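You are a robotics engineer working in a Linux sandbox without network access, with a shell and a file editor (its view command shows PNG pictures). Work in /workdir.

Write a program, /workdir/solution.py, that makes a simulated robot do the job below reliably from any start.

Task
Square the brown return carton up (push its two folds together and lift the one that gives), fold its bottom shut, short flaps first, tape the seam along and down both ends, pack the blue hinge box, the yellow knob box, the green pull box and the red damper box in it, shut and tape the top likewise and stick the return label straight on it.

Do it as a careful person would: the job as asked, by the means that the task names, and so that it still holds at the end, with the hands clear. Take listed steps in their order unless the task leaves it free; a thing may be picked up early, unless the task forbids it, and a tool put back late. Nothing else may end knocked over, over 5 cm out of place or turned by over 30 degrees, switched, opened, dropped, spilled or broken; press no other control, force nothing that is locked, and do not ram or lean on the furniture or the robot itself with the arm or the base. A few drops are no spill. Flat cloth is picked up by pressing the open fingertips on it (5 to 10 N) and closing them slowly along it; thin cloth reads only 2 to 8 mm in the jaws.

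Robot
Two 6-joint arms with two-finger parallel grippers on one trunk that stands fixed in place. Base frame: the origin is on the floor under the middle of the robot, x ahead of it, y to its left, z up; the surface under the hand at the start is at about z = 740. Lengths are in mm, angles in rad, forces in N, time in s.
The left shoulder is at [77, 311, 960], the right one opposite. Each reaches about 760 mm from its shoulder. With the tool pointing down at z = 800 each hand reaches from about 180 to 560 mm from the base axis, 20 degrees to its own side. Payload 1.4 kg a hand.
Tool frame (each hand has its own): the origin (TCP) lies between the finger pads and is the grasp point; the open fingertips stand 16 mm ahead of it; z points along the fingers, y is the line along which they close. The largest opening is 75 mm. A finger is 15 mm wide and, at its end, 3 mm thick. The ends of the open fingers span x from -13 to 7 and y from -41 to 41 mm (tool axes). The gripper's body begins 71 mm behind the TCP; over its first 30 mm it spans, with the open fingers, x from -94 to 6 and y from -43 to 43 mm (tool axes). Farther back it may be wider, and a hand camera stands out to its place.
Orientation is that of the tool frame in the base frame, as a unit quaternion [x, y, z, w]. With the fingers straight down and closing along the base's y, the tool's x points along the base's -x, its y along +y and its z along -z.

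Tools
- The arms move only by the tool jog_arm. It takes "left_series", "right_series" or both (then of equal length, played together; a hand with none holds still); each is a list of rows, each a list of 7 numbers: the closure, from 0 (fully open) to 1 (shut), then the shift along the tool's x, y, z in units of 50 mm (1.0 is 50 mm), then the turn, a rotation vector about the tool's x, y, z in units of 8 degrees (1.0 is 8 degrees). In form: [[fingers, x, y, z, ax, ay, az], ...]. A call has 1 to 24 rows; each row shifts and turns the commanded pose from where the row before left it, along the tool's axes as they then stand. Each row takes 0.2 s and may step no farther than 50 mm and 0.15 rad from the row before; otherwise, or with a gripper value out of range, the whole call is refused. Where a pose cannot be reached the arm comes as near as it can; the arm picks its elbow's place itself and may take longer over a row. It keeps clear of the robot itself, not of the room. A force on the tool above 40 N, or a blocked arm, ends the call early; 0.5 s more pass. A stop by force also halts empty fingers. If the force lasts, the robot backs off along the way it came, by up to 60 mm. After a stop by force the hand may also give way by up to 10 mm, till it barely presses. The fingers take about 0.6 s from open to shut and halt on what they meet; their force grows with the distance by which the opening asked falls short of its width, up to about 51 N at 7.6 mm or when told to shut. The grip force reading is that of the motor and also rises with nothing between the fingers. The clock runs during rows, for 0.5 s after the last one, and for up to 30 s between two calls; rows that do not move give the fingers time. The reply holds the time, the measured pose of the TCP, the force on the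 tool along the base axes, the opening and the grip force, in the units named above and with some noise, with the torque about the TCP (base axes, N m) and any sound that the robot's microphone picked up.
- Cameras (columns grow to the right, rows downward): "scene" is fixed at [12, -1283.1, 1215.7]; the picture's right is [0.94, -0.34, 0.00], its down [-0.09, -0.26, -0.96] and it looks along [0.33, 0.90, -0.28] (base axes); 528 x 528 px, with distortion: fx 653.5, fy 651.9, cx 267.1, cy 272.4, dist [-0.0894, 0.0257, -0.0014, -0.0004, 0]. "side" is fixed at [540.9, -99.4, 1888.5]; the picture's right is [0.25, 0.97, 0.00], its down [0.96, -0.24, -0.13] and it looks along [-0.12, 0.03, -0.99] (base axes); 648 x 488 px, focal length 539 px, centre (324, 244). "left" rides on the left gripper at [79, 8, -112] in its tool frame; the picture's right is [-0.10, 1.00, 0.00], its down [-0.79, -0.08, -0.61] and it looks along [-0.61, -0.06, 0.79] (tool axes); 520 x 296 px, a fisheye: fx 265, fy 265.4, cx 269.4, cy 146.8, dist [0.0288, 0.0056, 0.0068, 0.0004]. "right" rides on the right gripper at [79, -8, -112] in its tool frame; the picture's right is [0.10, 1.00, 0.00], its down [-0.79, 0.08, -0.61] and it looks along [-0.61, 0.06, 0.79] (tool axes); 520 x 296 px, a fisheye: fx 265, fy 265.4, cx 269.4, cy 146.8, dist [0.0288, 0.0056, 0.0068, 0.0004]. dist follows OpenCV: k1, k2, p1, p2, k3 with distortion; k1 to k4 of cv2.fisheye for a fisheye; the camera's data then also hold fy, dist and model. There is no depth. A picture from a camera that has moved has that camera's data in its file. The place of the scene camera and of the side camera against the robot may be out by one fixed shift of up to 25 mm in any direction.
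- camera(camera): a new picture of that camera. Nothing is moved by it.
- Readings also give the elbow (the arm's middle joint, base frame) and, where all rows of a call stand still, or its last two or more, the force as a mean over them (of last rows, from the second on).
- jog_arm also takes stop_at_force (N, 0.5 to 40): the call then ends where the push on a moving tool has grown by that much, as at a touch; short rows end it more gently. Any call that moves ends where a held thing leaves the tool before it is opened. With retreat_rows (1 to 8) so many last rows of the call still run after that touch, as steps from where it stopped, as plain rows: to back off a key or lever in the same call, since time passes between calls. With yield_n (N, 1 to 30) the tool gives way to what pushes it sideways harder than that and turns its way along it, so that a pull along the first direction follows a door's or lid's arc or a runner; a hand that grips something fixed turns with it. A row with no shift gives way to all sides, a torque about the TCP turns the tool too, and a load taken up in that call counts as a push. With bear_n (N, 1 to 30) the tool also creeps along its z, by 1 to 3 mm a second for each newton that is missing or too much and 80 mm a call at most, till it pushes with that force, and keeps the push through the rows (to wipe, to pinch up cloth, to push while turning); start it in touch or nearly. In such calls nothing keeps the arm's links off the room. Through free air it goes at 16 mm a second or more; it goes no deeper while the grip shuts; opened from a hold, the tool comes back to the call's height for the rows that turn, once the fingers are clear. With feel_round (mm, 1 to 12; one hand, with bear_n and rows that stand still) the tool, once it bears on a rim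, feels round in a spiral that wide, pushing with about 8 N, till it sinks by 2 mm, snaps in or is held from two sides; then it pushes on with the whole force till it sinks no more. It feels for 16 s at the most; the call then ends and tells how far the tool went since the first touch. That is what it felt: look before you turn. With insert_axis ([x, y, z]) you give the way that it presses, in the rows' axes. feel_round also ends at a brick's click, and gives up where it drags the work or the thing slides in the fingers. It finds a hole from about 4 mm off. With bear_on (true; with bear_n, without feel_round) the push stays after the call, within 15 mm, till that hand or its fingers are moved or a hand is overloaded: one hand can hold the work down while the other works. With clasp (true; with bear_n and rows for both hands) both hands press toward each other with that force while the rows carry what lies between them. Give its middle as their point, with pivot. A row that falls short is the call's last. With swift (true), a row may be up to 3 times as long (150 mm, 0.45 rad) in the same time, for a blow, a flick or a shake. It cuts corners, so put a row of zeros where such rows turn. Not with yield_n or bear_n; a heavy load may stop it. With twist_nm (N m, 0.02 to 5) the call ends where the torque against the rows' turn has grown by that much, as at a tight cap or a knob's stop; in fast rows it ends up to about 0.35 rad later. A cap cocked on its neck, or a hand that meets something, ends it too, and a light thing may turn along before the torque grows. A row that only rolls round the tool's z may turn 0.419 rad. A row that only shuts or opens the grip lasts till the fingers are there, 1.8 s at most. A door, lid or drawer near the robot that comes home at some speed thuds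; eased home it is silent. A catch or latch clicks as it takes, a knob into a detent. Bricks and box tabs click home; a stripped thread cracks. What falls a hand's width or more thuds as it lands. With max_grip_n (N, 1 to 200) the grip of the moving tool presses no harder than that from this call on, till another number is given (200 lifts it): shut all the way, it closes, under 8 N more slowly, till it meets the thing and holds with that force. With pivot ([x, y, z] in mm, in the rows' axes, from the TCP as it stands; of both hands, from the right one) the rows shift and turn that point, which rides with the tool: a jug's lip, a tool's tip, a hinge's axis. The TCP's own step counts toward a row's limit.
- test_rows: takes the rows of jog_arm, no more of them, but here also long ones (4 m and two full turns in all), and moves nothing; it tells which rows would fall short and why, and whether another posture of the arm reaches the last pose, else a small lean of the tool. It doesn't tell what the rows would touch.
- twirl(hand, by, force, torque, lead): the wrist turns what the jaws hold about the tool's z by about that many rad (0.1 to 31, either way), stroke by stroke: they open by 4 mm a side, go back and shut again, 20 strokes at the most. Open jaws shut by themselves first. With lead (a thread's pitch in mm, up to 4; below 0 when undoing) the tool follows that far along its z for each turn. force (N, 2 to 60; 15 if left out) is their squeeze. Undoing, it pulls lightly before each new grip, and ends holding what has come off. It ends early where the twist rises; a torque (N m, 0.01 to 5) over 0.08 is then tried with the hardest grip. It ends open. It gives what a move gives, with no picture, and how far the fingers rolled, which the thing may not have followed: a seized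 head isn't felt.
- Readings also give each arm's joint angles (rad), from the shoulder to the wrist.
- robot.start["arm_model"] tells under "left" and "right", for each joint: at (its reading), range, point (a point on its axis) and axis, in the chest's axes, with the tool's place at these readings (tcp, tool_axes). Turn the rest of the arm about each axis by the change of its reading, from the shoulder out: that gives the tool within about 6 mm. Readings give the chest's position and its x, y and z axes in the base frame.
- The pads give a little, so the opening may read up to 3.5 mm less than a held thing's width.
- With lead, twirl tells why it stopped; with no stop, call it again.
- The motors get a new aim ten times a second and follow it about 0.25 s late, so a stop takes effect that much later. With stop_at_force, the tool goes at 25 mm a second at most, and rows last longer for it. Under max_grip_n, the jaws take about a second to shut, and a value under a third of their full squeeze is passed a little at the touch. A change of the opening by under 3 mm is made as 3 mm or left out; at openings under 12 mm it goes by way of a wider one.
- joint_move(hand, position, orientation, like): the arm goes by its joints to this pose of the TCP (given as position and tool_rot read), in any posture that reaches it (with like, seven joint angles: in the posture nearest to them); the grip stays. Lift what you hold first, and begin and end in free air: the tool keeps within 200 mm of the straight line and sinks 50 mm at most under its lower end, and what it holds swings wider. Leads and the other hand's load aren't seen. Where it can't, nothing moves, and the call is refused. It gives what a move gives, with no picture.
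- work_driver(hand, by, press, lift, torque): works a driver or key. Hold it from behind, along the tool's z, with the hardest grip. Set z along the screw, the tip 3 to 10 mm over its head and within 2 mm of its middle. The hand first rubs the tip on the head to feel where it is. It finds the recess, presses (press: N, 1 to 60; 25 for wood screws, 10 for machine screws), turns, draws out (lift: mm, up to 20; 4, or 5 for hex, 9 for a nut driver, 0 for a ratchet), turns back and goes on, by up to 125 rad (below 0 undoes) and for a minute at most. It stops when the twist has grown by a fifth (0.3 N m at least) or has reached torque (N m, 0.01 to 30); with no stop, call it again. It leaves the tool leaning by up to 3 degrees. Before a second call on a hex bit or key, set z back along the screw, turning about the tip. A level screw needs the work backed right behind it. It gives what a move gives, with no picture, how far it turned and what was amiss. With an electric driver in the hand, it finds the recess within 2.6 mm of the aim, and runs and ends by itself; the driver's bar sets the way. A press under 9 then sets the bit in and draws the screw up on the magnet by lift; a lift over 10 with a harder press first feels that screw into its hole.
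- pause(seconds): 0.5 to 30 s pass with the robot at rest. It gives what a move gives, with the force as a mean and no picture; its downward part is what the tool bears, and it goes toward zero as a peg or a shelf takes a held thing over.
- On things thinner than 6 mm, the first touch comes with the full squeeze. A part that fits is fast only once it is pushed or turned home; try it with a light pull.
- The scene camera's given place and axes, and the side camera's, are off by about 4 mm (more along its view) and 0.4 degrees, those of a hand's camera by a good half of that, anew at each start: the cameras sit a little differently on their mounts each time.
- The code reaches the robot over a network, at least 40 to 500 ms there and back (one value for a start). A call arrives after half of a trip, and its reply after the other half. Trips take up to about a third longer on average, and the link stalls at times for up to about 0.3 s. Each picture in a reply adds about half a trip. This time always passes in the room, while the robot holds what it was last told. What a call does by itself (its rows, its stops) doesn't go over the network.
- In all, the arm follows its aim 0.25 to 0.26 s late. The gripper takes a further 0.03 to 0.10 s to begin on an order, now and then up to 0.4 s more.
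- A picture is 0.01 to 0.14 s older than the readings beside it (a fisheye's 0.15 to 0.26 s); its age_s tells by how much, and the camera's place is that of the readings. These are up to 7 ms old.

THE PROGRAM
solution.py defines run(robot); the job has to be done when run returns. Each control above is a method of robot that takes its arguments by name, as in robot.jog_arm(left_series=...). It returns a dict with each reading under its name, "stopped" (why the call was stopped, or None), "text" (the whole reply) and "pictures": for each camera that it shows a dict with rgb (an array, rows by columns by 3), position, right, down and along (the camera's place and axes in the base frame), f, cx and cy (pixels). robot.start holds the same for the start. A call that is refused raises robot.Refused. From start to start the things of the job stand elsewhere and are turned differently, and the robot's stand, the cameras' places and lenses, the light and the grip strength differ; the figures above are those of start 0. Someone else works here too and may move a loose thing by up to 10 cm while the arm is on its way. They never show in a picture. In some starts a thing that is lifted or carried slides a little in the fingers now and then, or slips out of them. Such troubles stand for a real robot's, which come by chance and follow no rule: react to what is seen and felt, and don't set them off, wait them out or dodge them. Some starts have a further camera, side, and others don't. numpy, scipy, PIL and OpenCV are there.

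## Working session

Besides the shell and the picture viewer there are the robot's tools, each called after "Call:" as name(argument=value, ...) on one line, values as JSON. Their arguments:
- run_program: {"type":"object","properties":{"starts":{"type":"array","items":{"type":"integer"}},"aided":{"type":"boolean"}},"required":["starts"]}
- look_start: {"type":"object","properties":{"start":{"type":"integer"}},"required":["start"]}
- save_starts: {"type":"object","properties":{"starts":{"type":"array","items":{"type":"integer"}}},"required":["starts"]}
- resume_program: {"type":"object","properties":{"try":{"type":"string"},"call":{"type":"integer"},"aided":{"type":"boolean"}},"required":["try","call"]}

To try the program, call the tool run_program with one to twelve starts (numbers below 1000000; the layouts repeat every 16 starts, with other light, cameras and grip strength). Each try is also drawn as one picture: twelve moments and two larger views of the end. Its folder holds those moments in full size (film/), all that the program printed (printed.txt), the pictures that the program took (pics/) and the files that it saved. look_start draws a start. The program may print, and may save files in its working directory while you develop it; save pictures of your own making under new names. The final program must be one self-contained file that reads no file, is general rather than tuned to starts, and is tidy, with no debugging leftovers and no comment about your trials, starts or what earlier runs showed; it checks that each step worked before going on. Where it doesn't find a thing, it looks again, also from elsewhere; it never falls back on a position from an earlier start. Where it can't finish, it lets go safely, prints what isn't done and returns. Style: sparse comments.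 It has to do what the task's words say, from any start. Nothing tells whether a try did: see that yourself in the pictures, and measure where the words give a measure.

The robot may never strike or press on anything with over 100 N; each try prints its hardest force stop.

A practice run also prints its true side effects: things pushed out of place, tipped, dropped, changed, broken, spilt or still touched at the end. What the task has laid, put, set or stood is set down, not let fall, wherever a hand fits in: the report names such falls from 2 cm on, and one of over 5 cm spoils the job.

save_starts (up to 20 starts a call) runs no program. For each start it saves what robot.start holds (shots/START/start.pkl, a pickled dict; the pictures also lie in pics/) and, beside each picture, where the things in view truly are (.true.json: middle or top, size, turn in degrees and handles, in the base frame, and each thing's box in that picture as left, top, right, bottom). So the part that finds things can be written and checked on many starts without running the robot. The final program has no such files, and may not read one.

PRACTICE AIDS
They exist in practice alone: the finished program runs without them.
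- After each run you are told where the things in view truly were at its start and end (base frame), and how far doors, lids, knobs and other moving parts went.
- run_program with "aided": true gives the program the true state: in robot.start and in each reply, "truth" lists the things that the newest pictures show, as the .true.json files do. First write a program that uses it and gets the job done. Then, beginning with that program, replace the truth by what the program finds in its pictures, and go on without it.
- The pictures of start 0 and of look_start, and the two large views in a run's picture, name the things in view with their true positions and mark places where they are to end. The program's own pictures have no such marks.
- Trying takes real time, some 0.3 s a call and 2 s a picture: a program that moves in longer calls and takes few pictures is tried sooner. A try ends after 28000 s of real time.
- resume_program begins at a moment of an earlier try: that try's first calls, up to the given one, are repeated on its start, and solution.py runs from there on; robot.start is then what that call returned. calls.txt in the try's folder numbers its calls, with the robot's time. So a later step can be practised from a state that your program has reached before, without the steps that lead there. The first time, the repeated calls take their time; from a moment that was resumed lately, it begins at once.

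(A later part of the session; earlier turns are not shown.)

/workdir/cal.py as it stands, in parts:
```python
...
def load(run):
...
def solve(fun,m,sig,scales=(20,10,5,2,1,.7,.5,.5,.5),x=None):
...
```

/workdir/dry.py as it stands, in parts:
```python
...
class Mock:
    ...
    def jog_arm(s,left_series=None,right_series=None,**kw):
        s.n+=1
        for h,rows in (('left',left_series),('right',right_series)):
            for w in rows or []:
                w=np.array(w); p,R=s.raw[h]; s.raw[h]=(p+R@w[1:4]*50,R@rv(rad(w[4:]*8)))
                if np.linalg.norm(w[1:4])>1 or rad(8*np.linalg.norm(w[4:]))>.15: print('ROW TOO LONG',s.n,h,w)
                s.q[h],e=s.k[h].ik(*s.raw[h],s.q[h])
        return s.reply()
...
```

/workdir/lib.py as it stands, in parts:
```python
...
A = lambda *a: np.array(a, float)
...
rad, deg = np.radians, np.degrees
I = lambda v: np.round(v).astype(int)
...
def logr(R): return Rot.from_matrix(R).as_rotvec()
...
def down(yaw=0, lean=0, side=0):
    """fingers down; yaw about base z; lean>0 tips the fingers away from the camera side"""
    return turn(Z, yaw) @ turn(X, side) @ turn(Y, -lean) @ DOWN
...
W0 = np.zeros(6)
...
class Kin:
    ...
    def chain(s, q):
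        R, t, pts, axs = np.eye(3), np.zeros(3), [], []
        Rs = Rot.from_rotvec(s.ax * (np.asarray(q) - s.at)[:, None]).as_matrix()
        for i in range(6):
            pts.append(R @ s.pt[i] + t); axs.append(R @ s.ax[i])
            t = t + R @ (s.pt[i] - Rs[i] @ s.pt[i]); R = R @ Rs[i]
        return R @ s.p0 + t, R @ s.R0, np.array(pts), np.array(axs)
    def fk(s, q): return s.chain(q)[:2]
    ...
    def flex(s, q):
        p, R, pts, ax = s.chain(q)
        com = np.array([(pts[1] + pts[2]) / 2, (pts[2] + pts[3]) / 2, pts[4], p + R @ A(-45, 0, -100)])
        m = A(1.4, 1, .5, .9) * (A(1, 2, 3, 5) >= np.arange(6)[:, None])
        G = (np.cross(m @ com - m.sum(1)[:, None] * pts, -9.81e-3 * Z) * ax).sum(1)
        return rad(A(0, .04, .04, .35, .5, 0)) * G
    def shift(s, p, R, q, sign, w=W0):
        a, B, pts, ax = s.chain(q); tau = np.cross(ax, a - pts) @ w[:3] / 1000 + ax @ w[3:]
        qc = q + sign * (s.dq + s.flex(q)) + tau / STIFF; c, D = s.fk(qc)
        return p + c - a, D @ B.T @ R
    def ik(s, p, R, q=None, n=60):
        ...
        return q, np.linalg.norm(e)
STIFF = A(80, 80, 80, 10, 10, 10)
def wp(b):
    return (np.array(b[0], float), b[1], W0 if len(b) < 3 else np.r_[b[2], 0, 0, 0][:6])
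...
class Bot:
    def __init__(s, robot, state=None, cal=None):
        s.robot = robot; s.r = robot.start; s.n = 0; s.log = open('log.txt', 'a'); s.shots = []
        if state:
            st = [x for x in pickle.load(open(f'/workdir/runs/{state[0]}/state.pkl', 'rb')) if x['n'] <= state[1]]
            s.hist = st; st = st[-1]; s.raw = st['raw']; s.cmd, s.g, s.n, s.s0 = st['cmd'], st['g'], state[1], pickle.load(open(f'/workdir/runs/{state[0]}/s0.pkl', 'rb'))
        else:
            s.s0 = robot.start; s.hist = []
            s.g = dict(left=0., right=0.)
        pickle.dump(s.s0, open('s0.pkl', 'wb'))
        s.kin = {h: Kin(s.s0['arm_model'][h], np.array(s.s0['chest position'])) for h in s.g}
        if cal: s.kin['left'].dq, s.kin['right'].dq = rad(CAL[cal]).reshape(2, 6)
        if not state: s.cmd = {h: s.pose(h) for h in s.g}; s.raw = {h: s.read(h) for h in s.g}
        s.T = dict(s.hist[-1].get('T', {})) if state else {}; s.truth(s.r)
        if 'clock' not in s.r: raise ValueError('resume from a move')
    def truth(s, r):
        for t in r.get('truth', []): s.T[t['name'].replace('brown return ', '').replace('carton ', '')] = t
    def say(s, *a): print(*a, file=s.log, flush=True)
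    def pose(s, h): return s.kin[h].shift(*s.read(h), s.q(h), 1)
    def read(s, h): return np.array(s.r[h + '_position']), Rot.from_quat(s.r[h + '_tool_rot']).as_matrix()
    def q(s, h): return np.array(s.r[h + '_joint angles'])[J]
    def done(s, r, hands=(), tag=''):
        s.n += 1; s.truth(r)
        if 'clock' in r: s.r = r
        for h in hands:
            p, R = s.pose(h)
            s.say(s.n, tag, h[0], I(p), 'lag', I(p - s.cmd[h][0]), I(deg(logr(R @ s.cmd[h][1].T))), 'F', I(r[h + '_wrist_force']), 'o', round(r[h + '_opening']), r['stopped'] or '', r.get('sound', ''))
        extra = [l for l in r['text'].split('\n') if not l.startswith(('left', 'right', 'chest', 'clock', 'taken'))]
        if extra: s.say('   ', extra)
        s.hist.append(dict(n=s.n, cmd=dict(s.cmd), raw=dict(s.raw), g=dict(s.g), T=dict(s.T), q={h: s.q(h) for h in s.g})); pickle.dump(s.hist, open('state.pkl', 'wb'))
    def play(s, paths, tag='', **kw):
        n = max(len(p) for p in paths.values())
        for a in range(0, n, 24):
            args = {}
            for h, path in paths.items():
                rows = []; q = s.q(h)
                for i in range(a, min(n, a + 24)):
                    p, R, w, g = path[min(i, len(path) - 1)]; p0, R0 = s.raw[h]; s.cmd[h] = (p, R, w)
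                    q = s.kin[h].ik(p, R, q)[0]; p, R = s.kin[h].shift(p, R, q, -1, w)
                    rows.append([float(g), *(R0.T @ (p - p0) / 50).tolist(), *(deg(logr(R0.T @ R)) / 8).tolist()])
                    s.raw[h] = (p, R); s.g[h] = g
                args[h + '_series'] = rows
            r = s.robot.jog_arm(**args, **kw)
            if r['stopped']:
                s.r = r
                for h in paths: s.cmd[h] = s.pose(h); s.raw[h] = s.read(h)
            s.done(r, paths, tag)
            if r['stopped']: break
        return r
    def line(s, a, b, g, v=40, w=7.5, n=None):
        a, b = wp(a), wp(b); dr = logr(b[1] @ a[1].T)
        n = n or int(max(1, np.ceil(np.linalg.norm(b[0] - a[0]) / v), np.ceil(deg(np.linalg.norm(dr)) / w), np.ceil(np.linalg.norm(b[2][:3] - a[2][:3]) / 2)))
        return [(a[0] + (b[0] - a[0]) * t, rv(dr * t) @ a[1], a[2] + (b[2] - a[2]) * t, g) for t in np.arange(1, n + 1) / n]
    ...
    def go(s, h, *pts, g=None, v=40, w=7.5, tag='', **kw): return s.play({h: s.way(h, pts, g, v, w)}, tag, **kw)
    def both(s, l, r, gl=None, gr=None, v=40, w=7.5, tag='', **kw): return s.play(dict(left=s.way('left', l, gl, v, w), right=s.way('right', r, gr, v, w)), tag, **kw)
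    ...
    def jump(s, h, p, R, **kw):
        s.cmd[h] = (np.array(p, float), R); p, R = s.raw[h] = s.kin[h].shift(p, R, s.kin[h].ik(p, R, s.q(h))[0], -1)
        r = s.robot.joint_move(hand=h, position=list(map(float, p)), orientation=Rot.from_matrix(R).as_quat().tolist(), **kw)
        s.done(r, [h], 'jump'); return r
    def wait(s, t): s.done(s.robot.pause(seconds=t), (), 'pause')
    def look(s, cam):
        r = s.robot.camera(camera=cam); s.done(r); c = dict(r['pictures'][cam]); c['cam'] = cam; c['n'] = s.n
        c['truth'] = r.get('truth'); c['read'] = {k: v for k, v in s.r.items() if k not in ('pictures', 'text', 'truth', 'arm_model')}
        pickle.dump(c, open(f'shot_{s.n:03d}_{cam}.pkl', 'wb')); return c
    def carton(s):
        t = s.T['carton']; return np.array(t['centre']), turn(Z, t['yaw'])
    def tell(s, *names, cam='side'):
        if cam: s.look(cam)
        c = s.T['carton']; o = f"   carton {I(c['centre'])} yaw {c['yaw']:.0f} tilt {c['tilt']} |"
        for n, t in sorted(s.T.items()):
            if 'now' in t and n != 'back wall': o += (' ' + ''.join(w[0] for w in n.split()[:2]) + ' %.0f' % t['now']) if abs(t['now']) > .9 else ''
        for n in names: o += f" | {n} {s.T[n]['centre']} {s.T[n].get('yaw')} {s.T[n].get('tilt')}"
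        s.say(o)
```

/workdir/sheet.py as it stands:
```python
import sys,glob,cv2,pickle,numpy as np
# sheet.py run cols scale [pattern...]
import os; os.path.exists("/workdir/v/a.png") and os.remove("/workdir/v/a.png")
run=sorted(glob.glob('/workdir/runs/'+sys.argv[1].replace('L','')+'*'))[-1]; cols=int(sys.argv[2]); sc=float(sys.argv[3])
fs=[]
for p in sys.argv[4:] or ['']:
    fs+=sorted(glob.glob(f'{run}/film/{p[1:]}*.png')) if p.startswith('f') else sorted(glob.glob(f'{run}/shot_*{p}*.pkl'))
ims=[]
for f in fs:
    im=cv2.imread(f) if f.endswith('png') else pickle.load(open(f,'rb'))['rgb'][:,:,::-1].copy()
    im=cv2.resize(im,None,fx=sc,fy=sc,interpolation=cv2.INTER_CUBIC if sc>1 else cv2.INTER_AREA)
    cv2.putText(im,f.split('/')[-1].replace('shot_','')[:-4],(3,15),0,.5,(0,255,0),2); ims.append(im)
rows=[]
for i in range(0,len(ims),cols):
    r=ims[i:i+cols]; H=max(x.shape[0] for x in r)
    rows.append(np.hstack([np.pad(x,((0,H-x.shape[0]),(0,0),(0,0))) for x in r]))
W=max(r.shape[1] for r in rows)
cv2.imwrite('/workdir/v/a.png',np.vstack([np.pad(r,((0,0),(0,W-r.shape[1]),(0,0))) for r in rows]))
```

View /workdir/start0/pics/000_side.png

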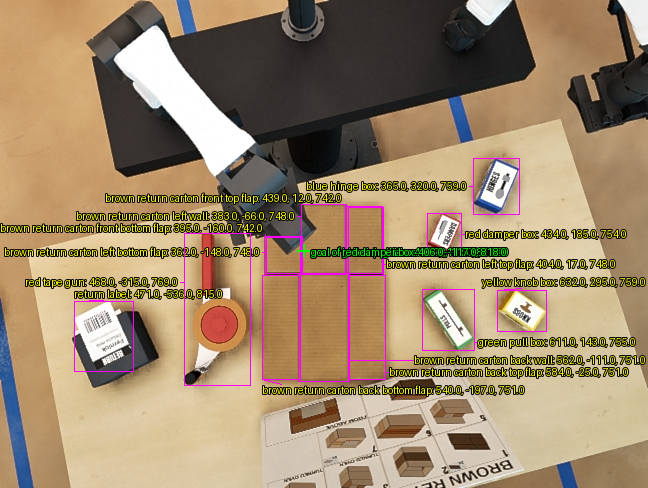

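View /workdir/start0/pics/000_scene.png

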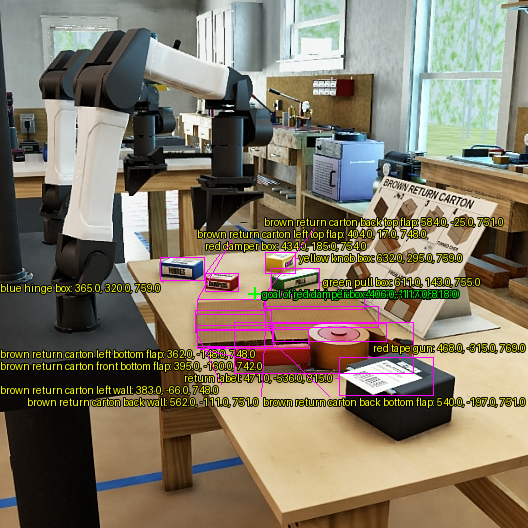

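```bash
cd /workdir; ./ll; python3 - <<'E'
import json
d=json.load(open('shots/12/pics/000_side.true.json'))
print(type(d))
for t in (d if isinstance(d,list) else d.get('things',d)): print(t)
E
```

```text
 carton [429 121 742] yaw -95 tilt 0 | lw 2
5 l [280 110 765] lag [0 -2 2] [-1 0 1] F [0 2 2] o 0 
5 r [363 -158 758] lag [2 -3 -5] [-1 1 0] F [1 0 -1] o 0 
6 l [280 111 762] lag [-1 -1 9] [0 0 0] F [-5 1 11] o 0 
6 r [364 -158 753] lag [2 -3 0] [0 0 0] F [0 0 0] o 0 
7 l [282 111 763] lag [1 -1 6] [0 -1 0] F [-1 1 4] o 0 
8 l [301 114 763] lag [-3 5 4] [1 0 0] F [-3 1 5] o 0 
 carton [444 120 742] yaw -96 tilt 0 | lw 2
11 l [300 114 761] lag [-7 4 4] [1 1 0] F [-4 1 19] o 0 
 carton [444 120 742] yaw -96 tilt 0 | lw 2
14 r [363 -144 753] lag [-11 -2 0] [1 2 0] F [-1 -6 2] o 0 
 carton [444 120 742] yaw -96 tilt 0 | lw 2
16 r [364 -143 758] lag [-10 -4 -5] [0 2 0] F [0 -7 -2] o 0 
 carton [444 120 746] yaw -96 tilt 2 | lw 2
18 r [365 -142 767] lag [-9 -5 -11] [0 2 0] F [1 -5 -4] o 0 
 carton [443 122 760] yaw -96 tilt 8 | lb 1 lw 2
20 r [364 -139 789] lag [-10 -6 -9] [-1 2 0] F [1 -6 -3] o 0 
 carton [437 126 791] yaw -95 tilt 23 | lb 1 lw 2
<class 'dict'>
{'name': 'brown return carton', 'centre': [430.0, 133.0, 742.0], 'size': [220.0, 101.0, 4.0], 'yaw': -94.0, 'tilt': 0, 'foot_top_z': [740.0, 743.0]}
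{'name': 'blue hinge box', 'centre': [457.0, 318.0, 759.0], 'size': [100.0, 55.0, 38.0], 'yaw': 5.0, 'tilt': 0, 'foot_top_z': [740.0, 778.0], 'box': [144, 192, 185, 248]}
{'name': 'brown return carton inside', 'top': [386.0, 137.0, 818.0], 'size': [208.0, 138.0], 'yaw': -94.0}
{'name': 'yellow knob box', 'centre': [555.0, 435.0, 759.0], 'size': [75.0, 50.0, 38.0], 'yaw': 135.0, 'tilt': 0, 'foot_top_z': [740.0, 778.0], 'box': [110, 139, 150, 181]}
{'name': 'green pull box', 'centre': [685.0, 58.0, 755.0], 'size': [125.0, 40.0, 30.0], 'yaw': -119.0, 'tilt': 0, 'foot_top_z': [740.0, 770.0], 'box': [291, 124, 347, 182]}
{'name': 'red damper box', 'centre': [673.0, 280.0, 754.0], 'size': [70.0, 45.0, 28.0], 'yaw': -76.0, 'tilt': 0, 'foot_top_z': [740.0, 768.0], 'box': [197, 116, 234, 142]}
{'name': 'return label', 'centre': [547.0, -405.0, 815.0], 'size': [76.0, 114.0, 0.0], 'yaw': -90.0, 'tilt': 0, 'foot_top_z': [814.0, 816.0], 'box': [506, 242, 559, 311]}
{'name': 'brown return carton back bottom flap', 'centre': [330.0, -9.0, 751.0], 'handles': [[297.0, -43.0, 751.0]], 'moves': 'turns', 'axis': [-0.08, -1.0, 0.0], 'pivot': [368.0, -12.0, 751.0], 'now': 0.0, 'shut_open': [90.0, 0.0], 'box': [243, 290, 349, 342]}
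{'name': 'brown return carton back wall', 'centre': [418.0, -16.0, 751.0], 'moves': 'turns', 'axis': [-1.0, 0.08, 0.0], 'pivot': [410.0, -126.0, 749.0], 'now': 178.0, 'shut_open': [90.0, 0.0], 'box': [256, 242, 377, 325]}
{'name': 'brown return carton left bottom flap', 'centre': [348.0, 175.0, 748.0], 'handles': [[317.0, 153.0, 749.0]], 'moves': 'turns', 'axis': [-0.08, -1.0, 0.03], 'pivot': [386.0, 172.0, 748.0], 'now': 0.0, 'shut_open': [90.0, 0.0], 'box': [175, 262, 255, 323]}
{'name': 'brown return carton left wall', 'centre': [433.0, 168.0, 748.0], 'moves': 'turns', 'axis': [-1.0, 0.08, 0.0], 'pivot': [427.0, 93.0, 749.0], 'now': 2.0, 'shut_open': [90.0, 0.0], 'box': [188, 219, 274, 288]}
{'name': 'brown return carton front bottom flap', 'centre': [341.0, 140.0, 742.0], 'handles': [[315.0, 178.0, 742.0]], 'moves': 'turns', 'axis': [0.08, 1.0, 0.0], 'pivot': [380.0, 137.0, 742.0], 'now': 0.0, 'shut_open': [90.0, 0.0], 'box': [175, 290, 257, 326]}
{'name': 'brown return carton back top flap', 'centre': [507.0, -23.0, 751.0], 'handles': [[537.0, -25.0, 751.0]], 'moves': 'turns', 'axis': [0.08, 1.0, 0.0], 'pivot': [469.0, -20.0, 751.0], 'now': 0.0, 'shut_open': [90.0, 0.0], 'box': [277, 209, 388, 281]}
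{'name': 'brown return carton left top flap', 'centre': [517.0, 162.0, 748.0], 'handles': [[547.0, 159.0, 748.0]], 'moves': 'turns', 'axis': [0.08, 1.0, -0.03], 'pivot': [479.0, 165.0, 748.0], 'now': 0.0, 'shut_open': [90.0, 0.0], 'box': [208, 186, 287, 244]}
{'name': 'brown return carton front top flap', 'centre': [519.0, 126.0, 742.0], 'handles': [[548.0, 124.0, 742.0]], 'moves': 'turns', 'axis': [-0.08, -1.0, 0.0], 'pivot': [480.0, 129.0, 742.0], 'now': 0.0, 'shut_open': [90.0, 0.0], 'box': [223, 185, 290, 243]}
{'name': 'red tape gun', 'centre': [545.0, -205.0, 769.0], 'size': [307.0, 125.0, 58.0], 'yaw': 24.0, 'tilt': 0, 'foot_top_z': [740.0, 798.0], 'handles': [[467.0, -259.0, 769.0]], 'box': [390, 170, 453, 327]}
```

```bash
cd /workdir; python3 - <<'E'
import re
s=open('lib.py').read()
s=s.replace("""        for t in r.get('truth', []): s.T[t['name'].replace('brown return ', '').replace('carton ', '')] = t""","""        for t in r.get('truth', []):
            t = dict(t)
            for k in ('centre', 'top', 'pivot', 'handles'):
                if k in t: t[k] = (np.array(t[k]) - s.off).round(1).tolist()
            s.T[t['name'].replace('brown return ', '').replace('carton ', '')] = t""")
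s=s.replace("s.robot = robot; s.r = robot.start;","s.off = A(11, 0, 0) * (cal == 12); s.robot = robot; s.r = robot.start;")
open('lib.py','w').write(s)
E
python3 - <<'E'
from lib import *
s0=pickle.load(open('runs/010_start12/s0.pkl','rb'))
for h in ('left','right'):
    k=Kin(s0['arm_model'][h],np.array(s0['chest position']))
    print(h,k.rng.round(2).tolist())
k=Kin(s0['arm_model']['left'],np.array(s0['chest position']))
for p in [(200,10),(200,250),(290,110),(380,10),(380,250),(300,0)]:
  o=[]
  for t in (20,30,40,50,60):
    best=9e9
    for sg in (1,-1):
        R=down(-95+90-90*sg,0,t*sg)
        tip=A(*p,745)
        for f in (1,-1):
            pass
        f=1 if (R@Y)[2]<0 else -1
        q,e=k.ik(tip-R@A(-3,39*f,16),R)
        o.append(int(e))
  print(p,o)
E
```

```text
left [[-2.58, 3.02], [-1.54, 2.06], [0.03, 3.05], [-1.54, 1.54], [0.03, 3.11], [-2.06, 2.06]]
right [[-2.58, 3.02], [-1.54, 2.06], [0.03, 3.05], [-1.54, 1.54], [0.03, 3.11], [-2.06, 2.06]]
(200, 10) [0, 103, 0, 117, 0, 132, 0, 147, 0, 164]
(200, 250) [0, 4, 21, 93, 74, 105, 94, 95, 58, 100]
(290, 110) [0, 2, 0, 8, 0, 13, 0, 14, 0, 9]
(380, 10) [0, 17, 0, 19, 0, 18, 0, 12, 0, 0]
(380, 250) [0, 0, 0, 0, 0, 0, 0, 0, 2, 31]
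(300, 0) [0, 52, 0, 58, 0, 61, 0, 60, 0, 52]
```

```bash
cd /workdir; cat > solution.py <<'E'
import sys; sys.path.insert(0,'/workdir')
from lib import *
def run(robot):
    b=Bot(robot); rng=np.random.default_rng(1); D=[]
    b.both([(A(330,250,900),down(0,15))],[(A(330,-250,900),down(0,15))])
    base={h:b.kin[h].ik(*b.cmd[h][:2],b.q(h))[0] for h in b.g}
    for i in range(40):
        s=(1,.3,.05,.015)[i%4]; P={}
        for h in b.g:
            k=b.kin[h]; q0=k.ik(*b.cmd[h][:2],b.q(h))[0]
            while 1:
                q=(base[h] if s==1 else q0)+s*rng.uniform(-1,1,6)*A(.4,.4,.4,.6,.6,.8); p,R=k.fk(q)
                if p[2]>850 and abs(p[1])>130 and 230<p[0]<560 and (q>k.rng[:,0]+.05).all() and (q<k.rng[:,1]-.05).all(): break
            n=max(2,int(np.ceil(max(np.linalg.norm(p-b.cmd[h][0])/30,np.abs(q-q0).max()/.07))))
            P[h]=[(*k.fk(q0+(q-q0)*t),W0,0.) for t in np.arange(1,n+1)/n]
        b.play(P); r0=b.r
        if i%8==0: b.wait(1)
        D.append(dict(raw=dict(b.raw),r={k:v for k,v in r0.items() if k not in('pictures','truth')},r2={k:v for k,v in b.r.items() if k not in('pictures','truth')}))
    pickle.dump(D,open('fr.pkl','wb'))
E
python3 dry.py 12
```

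```text
dry ok
```

Call:
run_program(starts=[12,1], aided=true)

```text
start 12: the program ran to its end; ended at 84 s after 46 calls; force stops 0; side effects: none; picture: runs/013_start12/film.png
truly, at the start (base frame, mm): brown return carton middle [430.0, 133.0, 742.0], turned -94.0 degrees; blue hinge box middle [457.0, 318.0, 759.0], turned 5.0 degrees; brown return carton inside top [386.0, 137.0, 818.0], turned -94.0 degrees; yellow knob box middle [555.0, 435.0, 759.0], turned 135.0 degrees; green pull box middle [685.0, 58.0, 755.0], turned -119.0 degrees; red damper box middle [673.0, 280.0, 754.0], turned -76.0 degrees; return label middle [547.0, -405.0, 815.0], turned -90.0 degrees; brown return carton back bottom flap middle [330.0, -9.0, 751.0], turned to 0.0 degrees (shut 90.0, open 0.0); brown return carton back wall middle [418.0, -16.0, 751.0], turned to 178.0 degrees (shut 90.0, open 0.0); brown return carton left bottom flap middle [348.0, 175.0, 748.0], turned to 0.0 degrees (shut 90.0, open 0.0); brown return carton left wall middle [433.0, 168.0, 748.0], turned to 2.0 degrees (shut 90.0, open 0.0); brown return carton front bottom flap middle [341.0, 140.0, 742.0], turned to 0.0 degrees (shut 90.0, open 0.0); brown return carton back top flap middle [507.0, -23.0, 751.0], turned to 0.0 degrees (shut 90.0, open 0.0); brown return carton left top flap middle [517.0, 162.0, 748.0], turned to 0.0 degrees (shut 90.0, open 0.0); brown return carton front top flap middle [519.0, 126.0, 742.0], turned to 0.0 degrees (shut 90.0, open 0.0); red tape gun middle [545.0, -205.0, 769.0], turned 24.0 degrees
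truly, at the end (base frame, mm): brown return carton middle [430.0, 133.0, 742.0], turned -94.0 degrees; blue hinge box middle [457.0, 318.0, 759.0], turned 5.0 degrees; brown return carton inside top [386.0, 137.0, 818.0], turned -94.0 degrees; yellow knob box middle [555.0, 435.0, 759.0], turned 135.0 degrees; green pull box middle [685.0, 58.0, 755.0], turned -119.0 degrees; red damper box middle [673.0, 280.0, 754.0], turned -76.0 degrees; return label middle [547.0, -405.0, 815.0], turned -90.0 degrees; brown return carton left bottom flap middle [348.0, 175.0, 748.0], turned to 0.0 degrees (shut 90.0, open 0.0); brown return carton left wall middle [433.0, 168.0, 748.0], turned to 2.0 degrees (shut 90.0, open 0.0); brown return carton front bottom flap middle [341.0, 140.0, 742.0], turned to 0.0 degrees (shut 90.0, open 0.0); brown return carton left top flap middle [517.0, 162.0, 748.0], turned to 0.0 degrees (shut 90.0, open 0.0); brown return carton front top flap middle [519.0, 126.0, 742.0], turned to 0.0 degrees (shut 90.0, open 0.0); red tape gun middle [545.0, -205.0, 769.0], turned 24.0 degrees; brown return carton back bottom flap middle [330.0, -9.0, 751.0], turned to 0.0 degrees (shut 90.0, open 0.0); brown return carton back wall middle [418.0, -16.0, 751.0], turned to 178.0 degrees (shut 90.0, open 0.0); brown return carton back top flap middle [507.0, -23.0, 751.0], turned to 0.0 degrees (shut 90.0, open 0.0)
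truly, parts that move: brown return carton back bottom flap turns from 90 (shut) to 0 (open) degrees: 0 at the start, 0 to 0 on the way, 0 at the end; brown return carton back wall turns from 90 (shut) to 0 (open) degrees: 178 at the start, 178 to 178 on the way, 178 at the end; brown return carton left bottom flap turns from 90 (shut) to 0 (open) degrees: 0 at the start, 0 to 0 on the way, 0 at the end; brown return carton left wall turns from 90 (shut) to 0 (open) degrees: 2 at the start, 2 to 2 on the way, 2 at the end; brown return carton front bottom flap turns from 90 (shut) to 0 (open) degrees: 0 at the start, 0 to 0 on the way, 0 at the end; brown return carton back top flap turns from 90 (shut) to 0 (open) degrees: 0 at the start, 0 to 0 on the way, 0 at the end; brown return carton left top flap turns from 90 (shut) to 0 (open) degrees: 0 at the start, 0 to 0 on the way, 0 at the end; brown return carton front top flap turns from 90 (shut) to 0 (open) degrees: 0 at the start, 0 to 0 on the way, 0 at the end

start 1: the program ran to its end; ended at 71 s after 46 calls; force stops 0; side effects: none; picture: runs/013_start1/film.png
truly, at the start (base frame, mm): brown return carton middle [509.0, 154.0, 742.0], turned -93.0 degrees; blue hinge box middle [502.0, 345.0, 759.0], turned 64.0 degrees; brown return carton inside top [464.0, 156.0, 818.0], turned -93.0 degrees; yellow knob box middle [750.0, 413.0, 759.0], turned 97.0 degrees; green pull box middle [523.0, 512.0, 755.0], turned -48.0 degrees; red damper box middle [682.0, 186.0, 754.0], turned 134.0 degrees; return label middle [572.0, -398.0, 815.0], turned -61.0 degrees; brown return carton back bottom flap middle [413.0, 9.0, 751.0], turned to 0.0 degrees (shut 90.0, open 0.0); brown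 return carton right bottom flap middle [416.0, -27.0, 744.0], turned to -0.0 degrees (shut 90.0, open 0.0); brown return carton back wall middle [502.0, 5.0, 751.0], turned to 178.0 degrees (shut 90.0, open 0.0); brown return carton right wall middle [501.0, -31.0, 744.0], turned to 2.0 degrees (shut 90.0, open 0.0); brown return carton front bottom flap middle [420.0, 158.0, 742.0], turned to 0.0 degrees (shut 90.0, open 0.0); brown return carton left bottom flap middle [425.0, 193.0, 748.0], turned to 0.0 degrees (shut 90.0, open 0.0); brown return carton right top flap middle [585.0, -34.0, 744.0], turned to -0.0 degrees (shut 90.0, open 0.0); brown return carton back top flap middle [591.0, 1.0, 751.0], turned to 0.0 degrees (shut 90.0, open 0.0); brown return carton left wall middle [510.0, 189.0, 748.0], turned to 2.0 degrees (shut 90.0, open 0.0)
truly, at the end (base frame, mm): brown return carton middle [509.0, 154.0, 742.0], turned -93.0 degrees; blue hinge box middle [502.0, 345.0, 759.0], turned 64.0 degrees; brown return carton inside top [464.0, 156.0, 818.0], turned -93.0 degrees; yellow knob box middle [750.0, 413.0, 759.0], turned 97.0 degrees; green pull box middle [523.0, 512.0, 755.0], turned -48.0 degrees; red damper box middle [682.0, 186.0, 754.0], turned 134.0 degrees; return label middle [572.0, -398.0, 815.0], turned -61.0 degrees; brown return carton left bottom flap middle [425.0, 193.0, 748.0], turned to 0.0 degrees (shut 90.0, open 0.0); brown return carton front bottom flap middle [420.0, 158.0, 742.0], turned to 0.0 degrees (shut 90.0, open 0.0); brown return carton left wall middle [510.0, 189.0, 748.0], turned to 2.0 degrees (shut 90.0, open 0.0); brown return carton left top flap middle [595.0, 186.0, 748.0], turned to 0.0 degrees (shut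 90.0, open 0.0); brown return carton front top flap middle [597.0, 150.0, 742.0], turned to 0.0 degrees (shut 90.0, open 0.0); brown return carton back bottom flap middle [413.0, 9.0, 751.0], turned to 0.0 degrees (shut 90.0, open 0.0); red tape gun middle [567.0, -196.0, 769.0], turned 2.0 degrees; brown return carton back wall middle [502.0, 5.0, 751.0], turned to 178.0 degrees (shut 90.0, open 0.0); brown return carton right bottom flap middle [416.0, -27.0, 744.0], turned to -0.0 degrees (shut 90.0, open 0.0)
truly, parts that move: brown return carton back bottom flap turns from 90 (shut) to 0 (open) degrees: 0 at the start, 0 to 0 on the way, 0 at the end; brown return carton right bottom flap turns from 90 (shut) to 0 (open) degrees: -0 at the start, -0 to -0 on the way, -0 at the end; brown return carton back wall turns from 90 (shut) to 0 (open) degrees: 178 at the start, 178 to 178 on the way, 178 at the end; brown return carton right wall turns from 90 (shut) to 0 (open) degrees: 2 at the start, 2 to 2 on the way, 2 at the end; brown return carton front bottom flap turns from 90 (shut) to 0 (open) degrees: 0 at the start, 0 to 0 on the way, 0 at the end; brown return carton left bottom flap turns from 90 (shut) to 0 (open) degrees: 0 at the start, 0 to 0 on the way, 0 at the end; brown return carton right top flap turns from 90 (shut) to 0 (open) degrees: -0 at the start, -0 to -0 on the way, -0 at the end; brown return carton back top flap turns from 90 (shut) to 0 (open) degrees: 0 at the start, 0 to 0 on the way, 0 at the end
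```

```bash
cd /workdir; cat > fr.py <<'E'
from lib import *
np.set_printoptions(precision=2)
for st in (12,1):
  D=pickle.load(open(f'runs/013_start{st}/fr.pkl','rb')); s0=pickle.load(open(f'runs/013_start{st}/s0.pkl','rb'))
  for h in ('left','right'):
    k=Kin(s0['arm_model'][h],np.array(s0['chest position']))
    E=[];Q=[];FK=[];C=[]
    for d in D:
        r=d['r']; q=np.array(r[h+'_joint angles'])[J]; p=np.array(r[h+'_position']); R=Rot.from_quat(r[h+'_tool_rot']).as_matrix()
        a,B,pts,ax=k.chain(q); FK.append(np.r_[a-p,deg(logr(B@R.T))])
        Jm=np.r_[np.cross(ax,a-pts).T,ax.T]; pc,Rc=d['raw'][h]
        e=np.linalg.solve(Jm,np.r_[p-pc,logr(R@Rc.T)]); E.append(deg(e)); Q.append(deg(q)); C.append(deg(q-e))
    E,Q,C=map(np.array,(E,Q,C)); dC=np.diff(C,axis=0); dQ=np.diff(Q,axis=0); E=E[1:]
    print(st,h,'fk err',np.abs(FK).max(0))
    for j in range(6):
        up=dQ[:,j]>1.5; dn=dQ[:,j]<-1.5
        print('  j',j,'up %.2f±%.2f dn %.2f±%.2f'%(E[up,j].mean(),E[up,j].std(),E[dn,j].mean(),E[dn,j].std()))
    if st==12 and h=='left':
        for i in range(0,12): print(dC[i],dQ[i],E[i])
        d=D[8]; print(np.array(d['r2'][h+'_position'])-d['r'][h+'_position'])
E
python3 fr.py
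```

```text
12 left fk err [0.54 0.59 0.7  0.15 0.16 0.13]
  j 0 up -0.22±0.11 dn 0.40±0.12
  j 1 up -0.37±0.16 dn 0.68±0.23
  j 2 up -0.60±0.17 dn 0.55±0.08
  j 3 up -0.36±0.19 dn 0.46±0.19
  j 4 up -0.41±0.18 dn 0.49±0.21
  j 5 up -0.39±0.17 dn 0.52±0.10
[-2.35  3.96 -2.74 -0.88 -7.61 -2.68] [-1.78  3.84 -2.69 -0.17 -7.68 -3.21] [ 0.28 -0.64  0.64  0.23  0.51  0.27]
[ 1.1   0.36  0.27 -0.95 -1.13  2.3 ] [ 0.63  0.57 -0.11 -0.63 -0.97  1.72] [-0.19 -0.43  0.26  0.55  0.67 -0.32]
[-0.38  0.11 -0.25 -0.35  0.2   0.45] [-0.34  0.   -0.11 -0.29 -0.23  0.17] [-0.15 -0.54  0.39  0.62  0.24 -0.59]
[ -9.34 -47.55  25.63 -13.89  44.78 -12.96] [ -8.71 -46.29  24.58 -13.81  44.29 -11.69] [ 0.48  0.72 -0.66  0.7  -0.25  0.68]
[  2.77  -4.41  -1.43 -10.24  -4.93  -2.22] [  1.95  -4.47  -0.29 -10.37  -4.35  -2.29] [-0.34  0.66  0.48  0.57  0.33  0.6 ]
[ 0.83  0.25  0.71 -0.63  0.11 -1.45] [ 0.86 -0.11  0.   -0.74 -0.23 -1.6 ] [-0.31  0.29 -0.23  0.45 -0.01  0.45]
[ 0.21 -0.11 -0.2   0.03  0.37  0.02] [ 0.34 -0.11  0.   -0.17  0.23  0.  ] [-0.17  0.28 -0.04  0.25 -0.16  0.43]
[-11.24  13.19 -15.73 -17.2  -31.61  30.51] [-10.83  12.78 -15.18 -16.79 -31.23  29.68] [ 0.24 -0.13  0.51  0.66  0.23 -0.4 ]
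[-0.03  3.84 -2.76  5.49  0.43 -9.58] [ 0.    3.72 -2.69  4.47  0.29 -8.77] [ 0.27 -0.24  0.58 -0.36  0.08  0.41]
[ 0.34  0.42  0.11 -0.72 -0.24  2.  ] [ 0.11  0.4   0.    0.   -0.17  0.97] [ 0.05 -0.27  0.47  0.36  0.16 -0.61]
[-0.03  0.08 -0.33 -0.08  0.5  -0.25] [ 0.    0.11 -0.29 -0.11  0.17  0.23] [ 0.07 -0.23  0.51  0.33 -0.18 -0.13]
[11.33 21.08 -8.7   4.37  3.26 -1.24] [11.12 20.91 -8.65  3.5   3.21 -0.69] [-0.14 -0.41  0.56 -0.55 -0.23  0.41]
[0.1 0.1 0.1]
12 right fk err [0.49 0.76 0.49 0.15 0.15 0.2 ]
  j 0 up -0.19±0.16 dn 0.24±0.14
  j 1 up -0.38±0.13 dn 0.59±0.13
  j 2 up -0.43±0.05 dn 0.79±0.15
  j 3 up -0.42±0.15 dn 0.39±0.22
  j 4 up -0.48±0.19 dn 0.40±0.24
  j 5 up -0.37±0.13 dn 0.51±0.18
1 left fk err [0.68 0.68 0.66 0.17 0.19 0.2 ]
  j 0 up -0.17±0.16 dn 0.35±0.14
  j 1 up -0.62±0.21 dn 0.58±0.23
  j 2 up -0.42±0.16 dn 0.71±0.26
  j 3 up -0.51±0.07 dn 0.53±0.21
  j 4 up -0.42±0.18 dn 0.57±0.17
  j 5 up -0.25±0.07 dn 0.54±0.19
1 right fk err [0.69 0.59 0.58 0.11 0.14 0.12]
  j 0 up -0.32±0.17 dn 0.21±0.14
  j 1 up -0.32±0.15 dn 0.40±0.17
  j 2 up -0.53±0.13 dn 0.54±0.16
  j 3 up -0.55±0.13 dn 0.54±0.15
  j 4 up -0.46±0.19 dn 0.37±0.21
  j 5 up -0.56±0.15 dn 0.33±0.20
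```

```bash
cd /workdir; cp lib.py lib0.py; python3 - <<'E'
s=open('lib.py').read()
a=s.index("    def play(s, paths"); b=s.index("    def line(s, a, b")
s=s[:a]+'''    def motor(s, h, p, R, w):
        k = s.kin[h]; q = k.ik(p, R, s.qd[h])[0]
        s.back[h] = np.clip(s.back[h] + (q - s.qd[h]) / rad(.25), -1, 1); s.qd[h] = q
        a, B, pts, ax = k.chain(q); tau = np.cross(ax, a - pts) @ w[:3] / 1000 + ax @ w[3:]
        return k.fk(np.clip(q - k.dq - k.flex(q) + tau / STIFF + FRIC * s.back[h], *k.rng.T))
    def play(s, paths, tag='', **kw):
        steps = []; last = dict(s.raw)
        for i in range(max(len(p) for p in paths.values())):
            aim = {h: P[min(i, len(P) - 1)] for h, P in paths.items()}; to = {h: s.motor(h, *a[:3]) for h, a in aim.items()}
            n = int(max(max(np.linalg.norm(to[h][0] - last[h][0]) / 49, np.linalg.norm(logr(to[h][1] @ last[h][1].T)) / .148) for h in to)) + 1
            seg = {h: s.line(last[h], to[h], aim[h][3], n=n) for h in to}; last.update(to)
            steps += [{h: seg[h][j] for h in to} for j in range(n)]
        for h in aim: s.cmd[h] = aim[h][:3]
        for a in range(0, len(steps), 24):
            args = {h + '_series': [] for h in paths}
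            for st in steps[a:a + 24]:
                for h, (p, R, _, g) in st.items():
                    p0, R0 = s.raw[h]; s.raw[h] = (p, R); s.g[h] = g
                    args[h + '_series'].append([float(g), *(R0.T @ (p - p0) / 50).tolist(), *(deg(logr(R0.T @ R)) / 8).tolist()])
            r = s.robot.jog_arm(**args, **kw)
            if r['stopped']:
                s.r = r
                for h in paths: s.cmd[h] = s.pose(h); s.raw[h] = s.read(h); s.qd[h] = s.qt(h)
            s.done(r, paths if r['stopped'] or a + 24 >= len(steps) else (), tag)
            if r['stopped']: break
        return r
    def qt(s, h): q = s.q(h); return q + s.kin[h].dq + s.kin[h].flex(q)
    def settle(s, *hands, n=2, tol=1):
        for _ in range(n):
            hs = [h for h in hands if np.linalg.norm(s.pose(h)[0] - s.cmd[h][0]) > tol]
            if not hs: break
            for h in hs:
                e = s.qd[h] - s.qt(h); s.back[h] = np.where(np.abs(e) < rad(.08), s.back[h], np.where(e * s.back[h] > 0, s.back[h] + e / FRIC, np.sign(e) * .8))
            keep = {h: s.back[h].copy() for h in hs}
            P = {}
            for h in hs: P[h] = [(*wp(s.cmd[h]), s.g[h])]
            s.play(P, 'settle')
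'''+s[b:]
s=s.replace("s.back[h] = np.clip(s.back[h] + (q - s.qd[h]) / rad(.25), -1, 1); s.qd[h] = q","lim = np.maximum(1, np.abs(s.back[h]) - np.abs(q - s.qd[h]) / rad(3)); s.back[h] = np.clip(s.back[h] + (q - s.qd[h]) / rad(.25), -lim, lim); s.qd[h] = q")
s=s.replace("STIFF = A(80, 80, 80, 10, 10, 10)","STIFF = A(80, 80, 80, 10, 10, 10); FRIC = rad(A(.25, .45, .52, .45, .45, .43))")
s=s.replace("        s.T = dict(s.hist[-1]","        s.qd = {h: s.kin[h].ik(*s.cmd[h][:2], s.q(h))[0] for h in s.g}; s.back = dict(s.hist[-1].get('back', {h: np.zeros(6) for h in s.g})) if state else {h: np.zeros(6) for h in s.g}\n        s.T = dict(s.hist[-1]")
s=s.replace("T=dict(s.T),","T=dict(s.T), back=dict(s.back),")
s=s.replace("def pose(s, h): return s.kin[h].shift(*s.read(h), s.q(h), 1)","def pose(s, h):\n        k = s.kin[h]; p, R = s.read(h); return k.shift(p, R, k.ik(p, R, s.q(h), 3)[0], 1)")
s=s.replace("s.cmd[h] = (np.array(p, float), R); p, R = s.raw[h] = s.kin[h].shift(p, R, s.kin[h].ik(p, R, s.q(h))[0], -1)","s.cmd[h] = (np.array(p, float), R); p, R = s.raw[h] = s.motor(h, p, R, W0)")
s=s.replace("I(p), 'lag', I(p - s.cmd[h][0])","I(p), 'lag', I(p - s.cmd[h][0])")
open('lib.py','w').write(s)
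E
cat > solution.py <<'E'
import sys; sys.path.insert(0,'/workdir')
from lib import *
def run(robot):
    b=Bot(robot,cal=12); b.jump('left',A(300,250,900),down(-60)); b.jump('right',A(330,-180,880),down(0)); b.tell()
    c,C=b.carton(); c[2]=740; yaw=b.T['carton']['yaw']
    W=lambda x,y,z:c+C@A(x,y,z)
    tip=lambda p,R,F=(0,0,0):(p-R@A(-3,0,14),R,C@A(*F))
    one=lambda p,R,F=(0,0,0):(p-R@A(-3,-39,16),R,C@A(*F))
    RL,RR=down(yaw,0,50),down(yaw+90,0,22)
    b.go('left',one(W(25,-140,60),RL),one(W(25,-140,12),RL)); b.settle('left')
    b.go('right',tip(W(280,-100,30),RR),tip(W(280,-100,8),RR),g=1); b.settle('right')
    b.go('left',one(W(25,-140,6),RL),v=3); b.settle('left'); b.look('left')
    b.go('left',one(W(25,-140,0),RL,(0,0,-2)),v=3); b.look('left')
E
python3 dry.py 12
```

```text
dry ok
```

Call:
run_program(starts=[12], aided=true)

```text
start 12: the program ran to its end; ended at 13 s after 11 calls; force stops 0; side effects: none; picture: runs/014_start12/film.png
truly, at the start (base frame, mm): brown return carton middle [430.0, 133.0, 742.0], turned -94.0 degrees; blue hinge box middle [457.0, 318.0, 759.0], turned 5.0 degrees; brown return carton inside top [386.0, 137.0, 818.0], turned -94.0 degrees; yellow knob box middle [555.0, 435.0, 759.0], turned 135.0 degrees; green pull box middle [685.0, 58.0, 755.0], turned -119.0 degrees; red damper box middle [673.0, 280.0, 754.0], turned -76.0 degrees; return label middle [547.0, -405.0, 815.0], turned -90.0 degrees; brown return carton back bottom flap middle [330.0, -9.0, 751.0], turned to 0.0 degrees (shut 90.0, open 0.0); brown return carton back wall middle [418.0, -16.0, 751.0], turned to 178.0 degrees (shut 90.0, open 0.0); brown return carton left bottom flap middle [348.0, 175.0,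 748.0], turned to 0.0 degrees (shut 90.0, open 0.0); brown return carton left wall middle [433.0, 168.0, 748.0], turned to 2.0 degrees (shut 90.0, open 0.0); brown return carton front bottom flap middle [341.0, 140.0, 742.0], turned to 0.0 degrees (shut 90.0, open 0.0); brown return carton back top flap middle [507.0, -23.0, 751.0], turned to 0.0 degrees (shut 90.0, open 0.0); brown return carton left top flap middle [517.0, 162.0, 748.0], turned to 0.0 degrees (shut 90.0, open 0.0); brown return carton front top flap middle [519.0, 126.0, 742.0], turned to 0.0 degrees (shut 90.0, open 0.0); red tape gun middle [545.0, -205.0, 769.0], turned 24.0 degrees
truly, at the end (base frame, mm): brown return carton middle [430.0, 133.0, 742.0], turned -94.0 degrees; blue hinge box middle [457.0, 318.0, 759.0], turned 5.0 degrees; brown return carton inside top [386.0, 137.0, 818.0], turned -94.0 degrees; yellow knob box middle [555.0, 435.0, 759.0], turned 135.0 degrees; green pull box middle [685.0, 58.0, 755.0], turned -119.0 degrees; red damper box middle [673.0, 280.0, 754.0], turned -76.0 degrees; return label middle [547.0, -405.0, 815.0], turned -90.0 degrees; brown return carton front bottom flap middle [341.0, 140.0, 742.0], turned to 0.0 degrees (shut 90.0, open 0.0); brown return carton left bottom flap middle [348.0, 175.0, 748.0], turned to 0.0 degrees (shut 90.0, open 0.0); brown return carton right bottom flap middle [331.0, -45.0, 744.0], turned to -0.0 degrees (shut 90.0, open 0.0); brown return carton back bottom flap middle [330.0, -9.0, 751.0], turned to 0.0 degrees (shut 90.0, open 0.0); brown return carton left wall middle [433.0, 168.0, 748.0], turned to 2.0 degrees (shut 90.0, open 0.0); brown return carton back wall middle [418.0, -16.0, 751.0], turned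 to 178.0 degrees (shut 90.0, open 0.0); brown return carton front top flap middle [519.0, 126.0, 742.0], turned to 0.0 degrees (shut 90.0, open 0.0); brown return carton left top flap middle [517.0, 162.0, 748.0], turned to 0.0 degrees (shut 90.0, open 0.0); brown return carton back top flap middle [507.0, -23.0, 751.0], turned to 0.0 degrees (shut 90.0, open 0.0)
truly, parts that move: brown return carton back bottom flap turns from 90 (shut) to 0 (open) degrees: 0 at the start, 0 to 0 on the way, 0 at the end; brown return carton back wall turns from 90 (shut) to 0 (open) degrees: 178 at the start, 178 to 178 on the way, 178 at the end; brown return carton left bottom flap turns from 90 (shut) to 0 (open) degrees: 0 at the start, 0 to 0 on the way, 0 at the end; brown return carton left wall turns from 90 (shut) to 0 (open) degrees: 2 at the start, 2 to 2 on the way, 2 at the end; brown return carton front bottom flap turns from 90 (shut) to 0 (open) degrees: 0 at the start, 0 to 0 on the way, 0 at the end; brown return carton back top flap turns from 90 (shut) to 0 (open) degrees: 0 at the start, 0 to 0 on the way, 0 at the end; brown return carton left top flap turns from 90 (shut) to 0 (open) degrees: 0 at the start, 0 to 0 on the way, 0 at the end; brown return carton front top flap turns from 90 (shut) to 0 (open) degrees: 0 at the start, 0 to 0 on the way, 0 at the end
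```

```bash
cd /workdir; ./ll; python3 sheet.py L 2 1 left f11; ls runs/014*/film
```

```text
1 jump l [301 249 899] lag [1 -1 -1] [0 0 0] F [2 -2 0] o 75 
2 jump r [331 -181 877] lag [1 -1 -3] [0 0 0] F [2 0 0] o 75 
 carton [419 133 742] yaw -94 tilt 0 | lw 2
4 l [290 121 793] lag [-1 1 0] [0 0 0] F [0 1 1] o 75 
5 settle l [291 121 792] lag [1 1 -1] [1 0 0] F [0 -1 0] o 75 
6 settle l [290 122 791] lag [0 2 -2] [1 0 0] F [0 -1 -2] o 75 
7 r [297 -145 761] lag [0 -1 0] [0 0 0] F [-1 0 0] o 0 
8 l [290 120 787] lag [-1 0 1] [0 0 0] F [0 0 1] o 75 
10 l [290 120 787] lag [-1 0 6] [0 0 0] F [0 -1 0] o 75 
00_0s.png
01_0s.png
02_6s.png
03_6s.png
04_6s.png
05_6s.png
06_11s.png
07_11s.png
08_11s.png
09_11s.png
10_13s.png
11_13s.png
```

View /workdir/v/a.png

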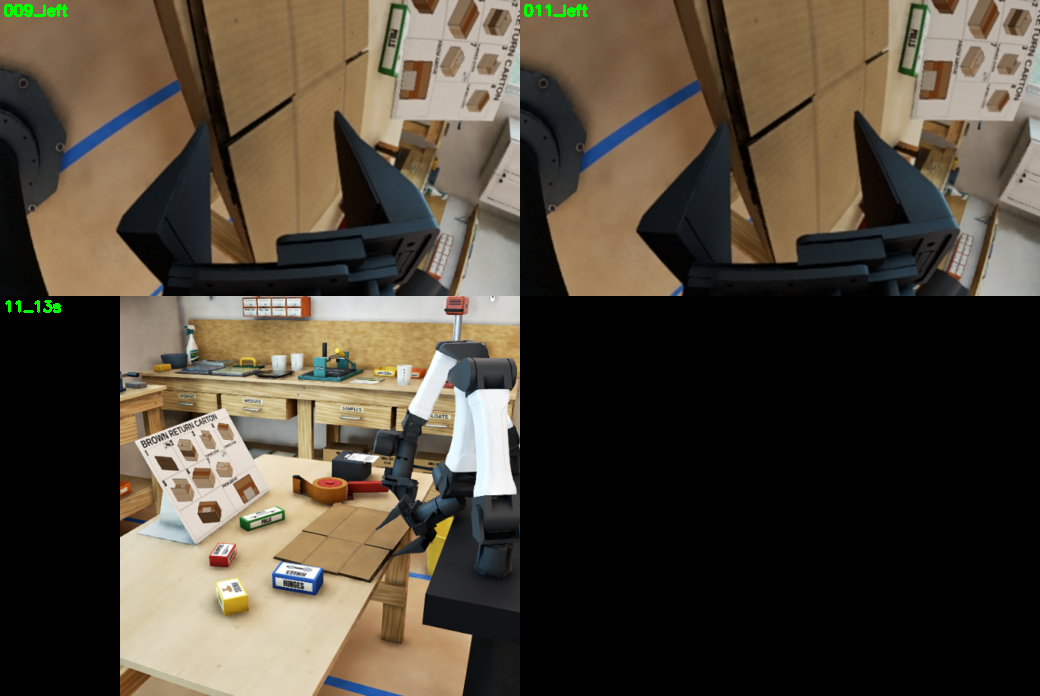

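```bash
cd /workdir; cat runs/014_start12/calls.txt | cut -c1-400; ls runs/014_start12; python3 - <<'E'
from lib import *
H=pickle.load(open('runs/014_start12/state.pkl','rb'))
for x in H[5:]: print(x['n'],x['raw']['left'][0],x['cmd']['left'][0],np.round(x['q']['left']*1000),x['back']['left'])
c=pickle.load(open('runs/014_start12/shot_011_left.pkl','rb')); print(c['read'])
E
```

```text
1 1.2 s joint_move
2 2.6 s joint_move
3 2.9 s camera
4 5.9 s jog_arm
5 7.0 s jog_arm
6 8.2 s jog_arm
7 9.8 s jog_arm
8 11.0 s jog_arm
9 11.3 s camera
10 12.5 s jog_arm
11 12.9 s camera
calls.txt
film
film.png
log.txt
pics
printed.txt
s0.pkl
shot_003_side.pkl
shot_009_left.pkl
shot_011_left.pkl
solution.py
state.pkl
6 [293.5 113.5 792.6] [290.6 119.9 792.2] [1112.  398. 2656. -468. 2274. -709.] [ 1.  -0.8  0.8  0.8 -0.8  0.8]
7 [293.5 113.5 792.6] [290.6 119.9 792.2] [1114.  398. 2656. -468. 2274. -709.] [ 1.  -0.8  0.8  0.8 -0.8  0.8]
8 [293.5 113.5 784. ] [290.6 119.9 786.2] [1117.  422. 2658. -503. 2276. -705.] [ 1.   1.   0.8 -1.  -0.8  0.8]
9 [293.5 113.5 784. ] [290.6 119.9 786.2] [1117.  422. 2658. -503. 2276. -705.] [ 1.   1.   0.8 -1.  -0.8  0.8]
10 [290.  114.4 772.7] [290.6 119.9 780.2] [1115.  422. 2658. -503. 2276. -705.] [ 1.   1.   0.6 -1.  -0.8  0.8]
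11 [290.  114.4 772.7] [290.6 119.9 780.2] [1115.  422. 2658. -503. 2276. -705.] [ 1.   1.   0.6 -1.  -0.8  0.8]
{'stopped': None, 'clock': 12.5, 'left_position': [295.7, 112.5, 787.8], 'left_tool_rot': [0.653, 0.629, 0.271, 0.323], 'left_wrist_force': [-0.4, -0.8, 0.5], 'left_torque': [0.03, 0.01, -0.02], 'left_opening': 74.9, 'left_gripper_force': 0.0, 'left_joint angles': [1.115, 0.422, 0.0, 2.658, -0.503, 2.276, -0.705], 'left_elbow': [116.1, 185.0, 1201.0], 'left hand out of reach, approached as far as the arm can': "row 1 (row 1: the arm would meet the robot's body; short by 6.0 mm and 0.017 rad)", 'right_position': [310.4, -134.1, 768.6], 'right_tool_rot': [0.075, 0.974, 0.212, 0.018], 'right_wrist_force': [-0.6, 0.6, 0.9], 'right_torque': [0.01, -0.01, -0.02], 'right_opening': 0.0, 'right_gripper_force': 39.6, 'right_joint angles': [0.312, 0.45, 0.0, 2.309, 0.176, 1.192, 0.503], 'right_elbow': [189.0, -258.9, 1198.0], "left joints allow a turn about the tool's z of": [0.0, -0.524], 'chest position': [-0.1, -0.1, 959.9], 'chest axes': [[1.0, 0.0, 0.0], [0.0, 1.0, 0.0], [0.0, 0.0, 1.0]]}
```

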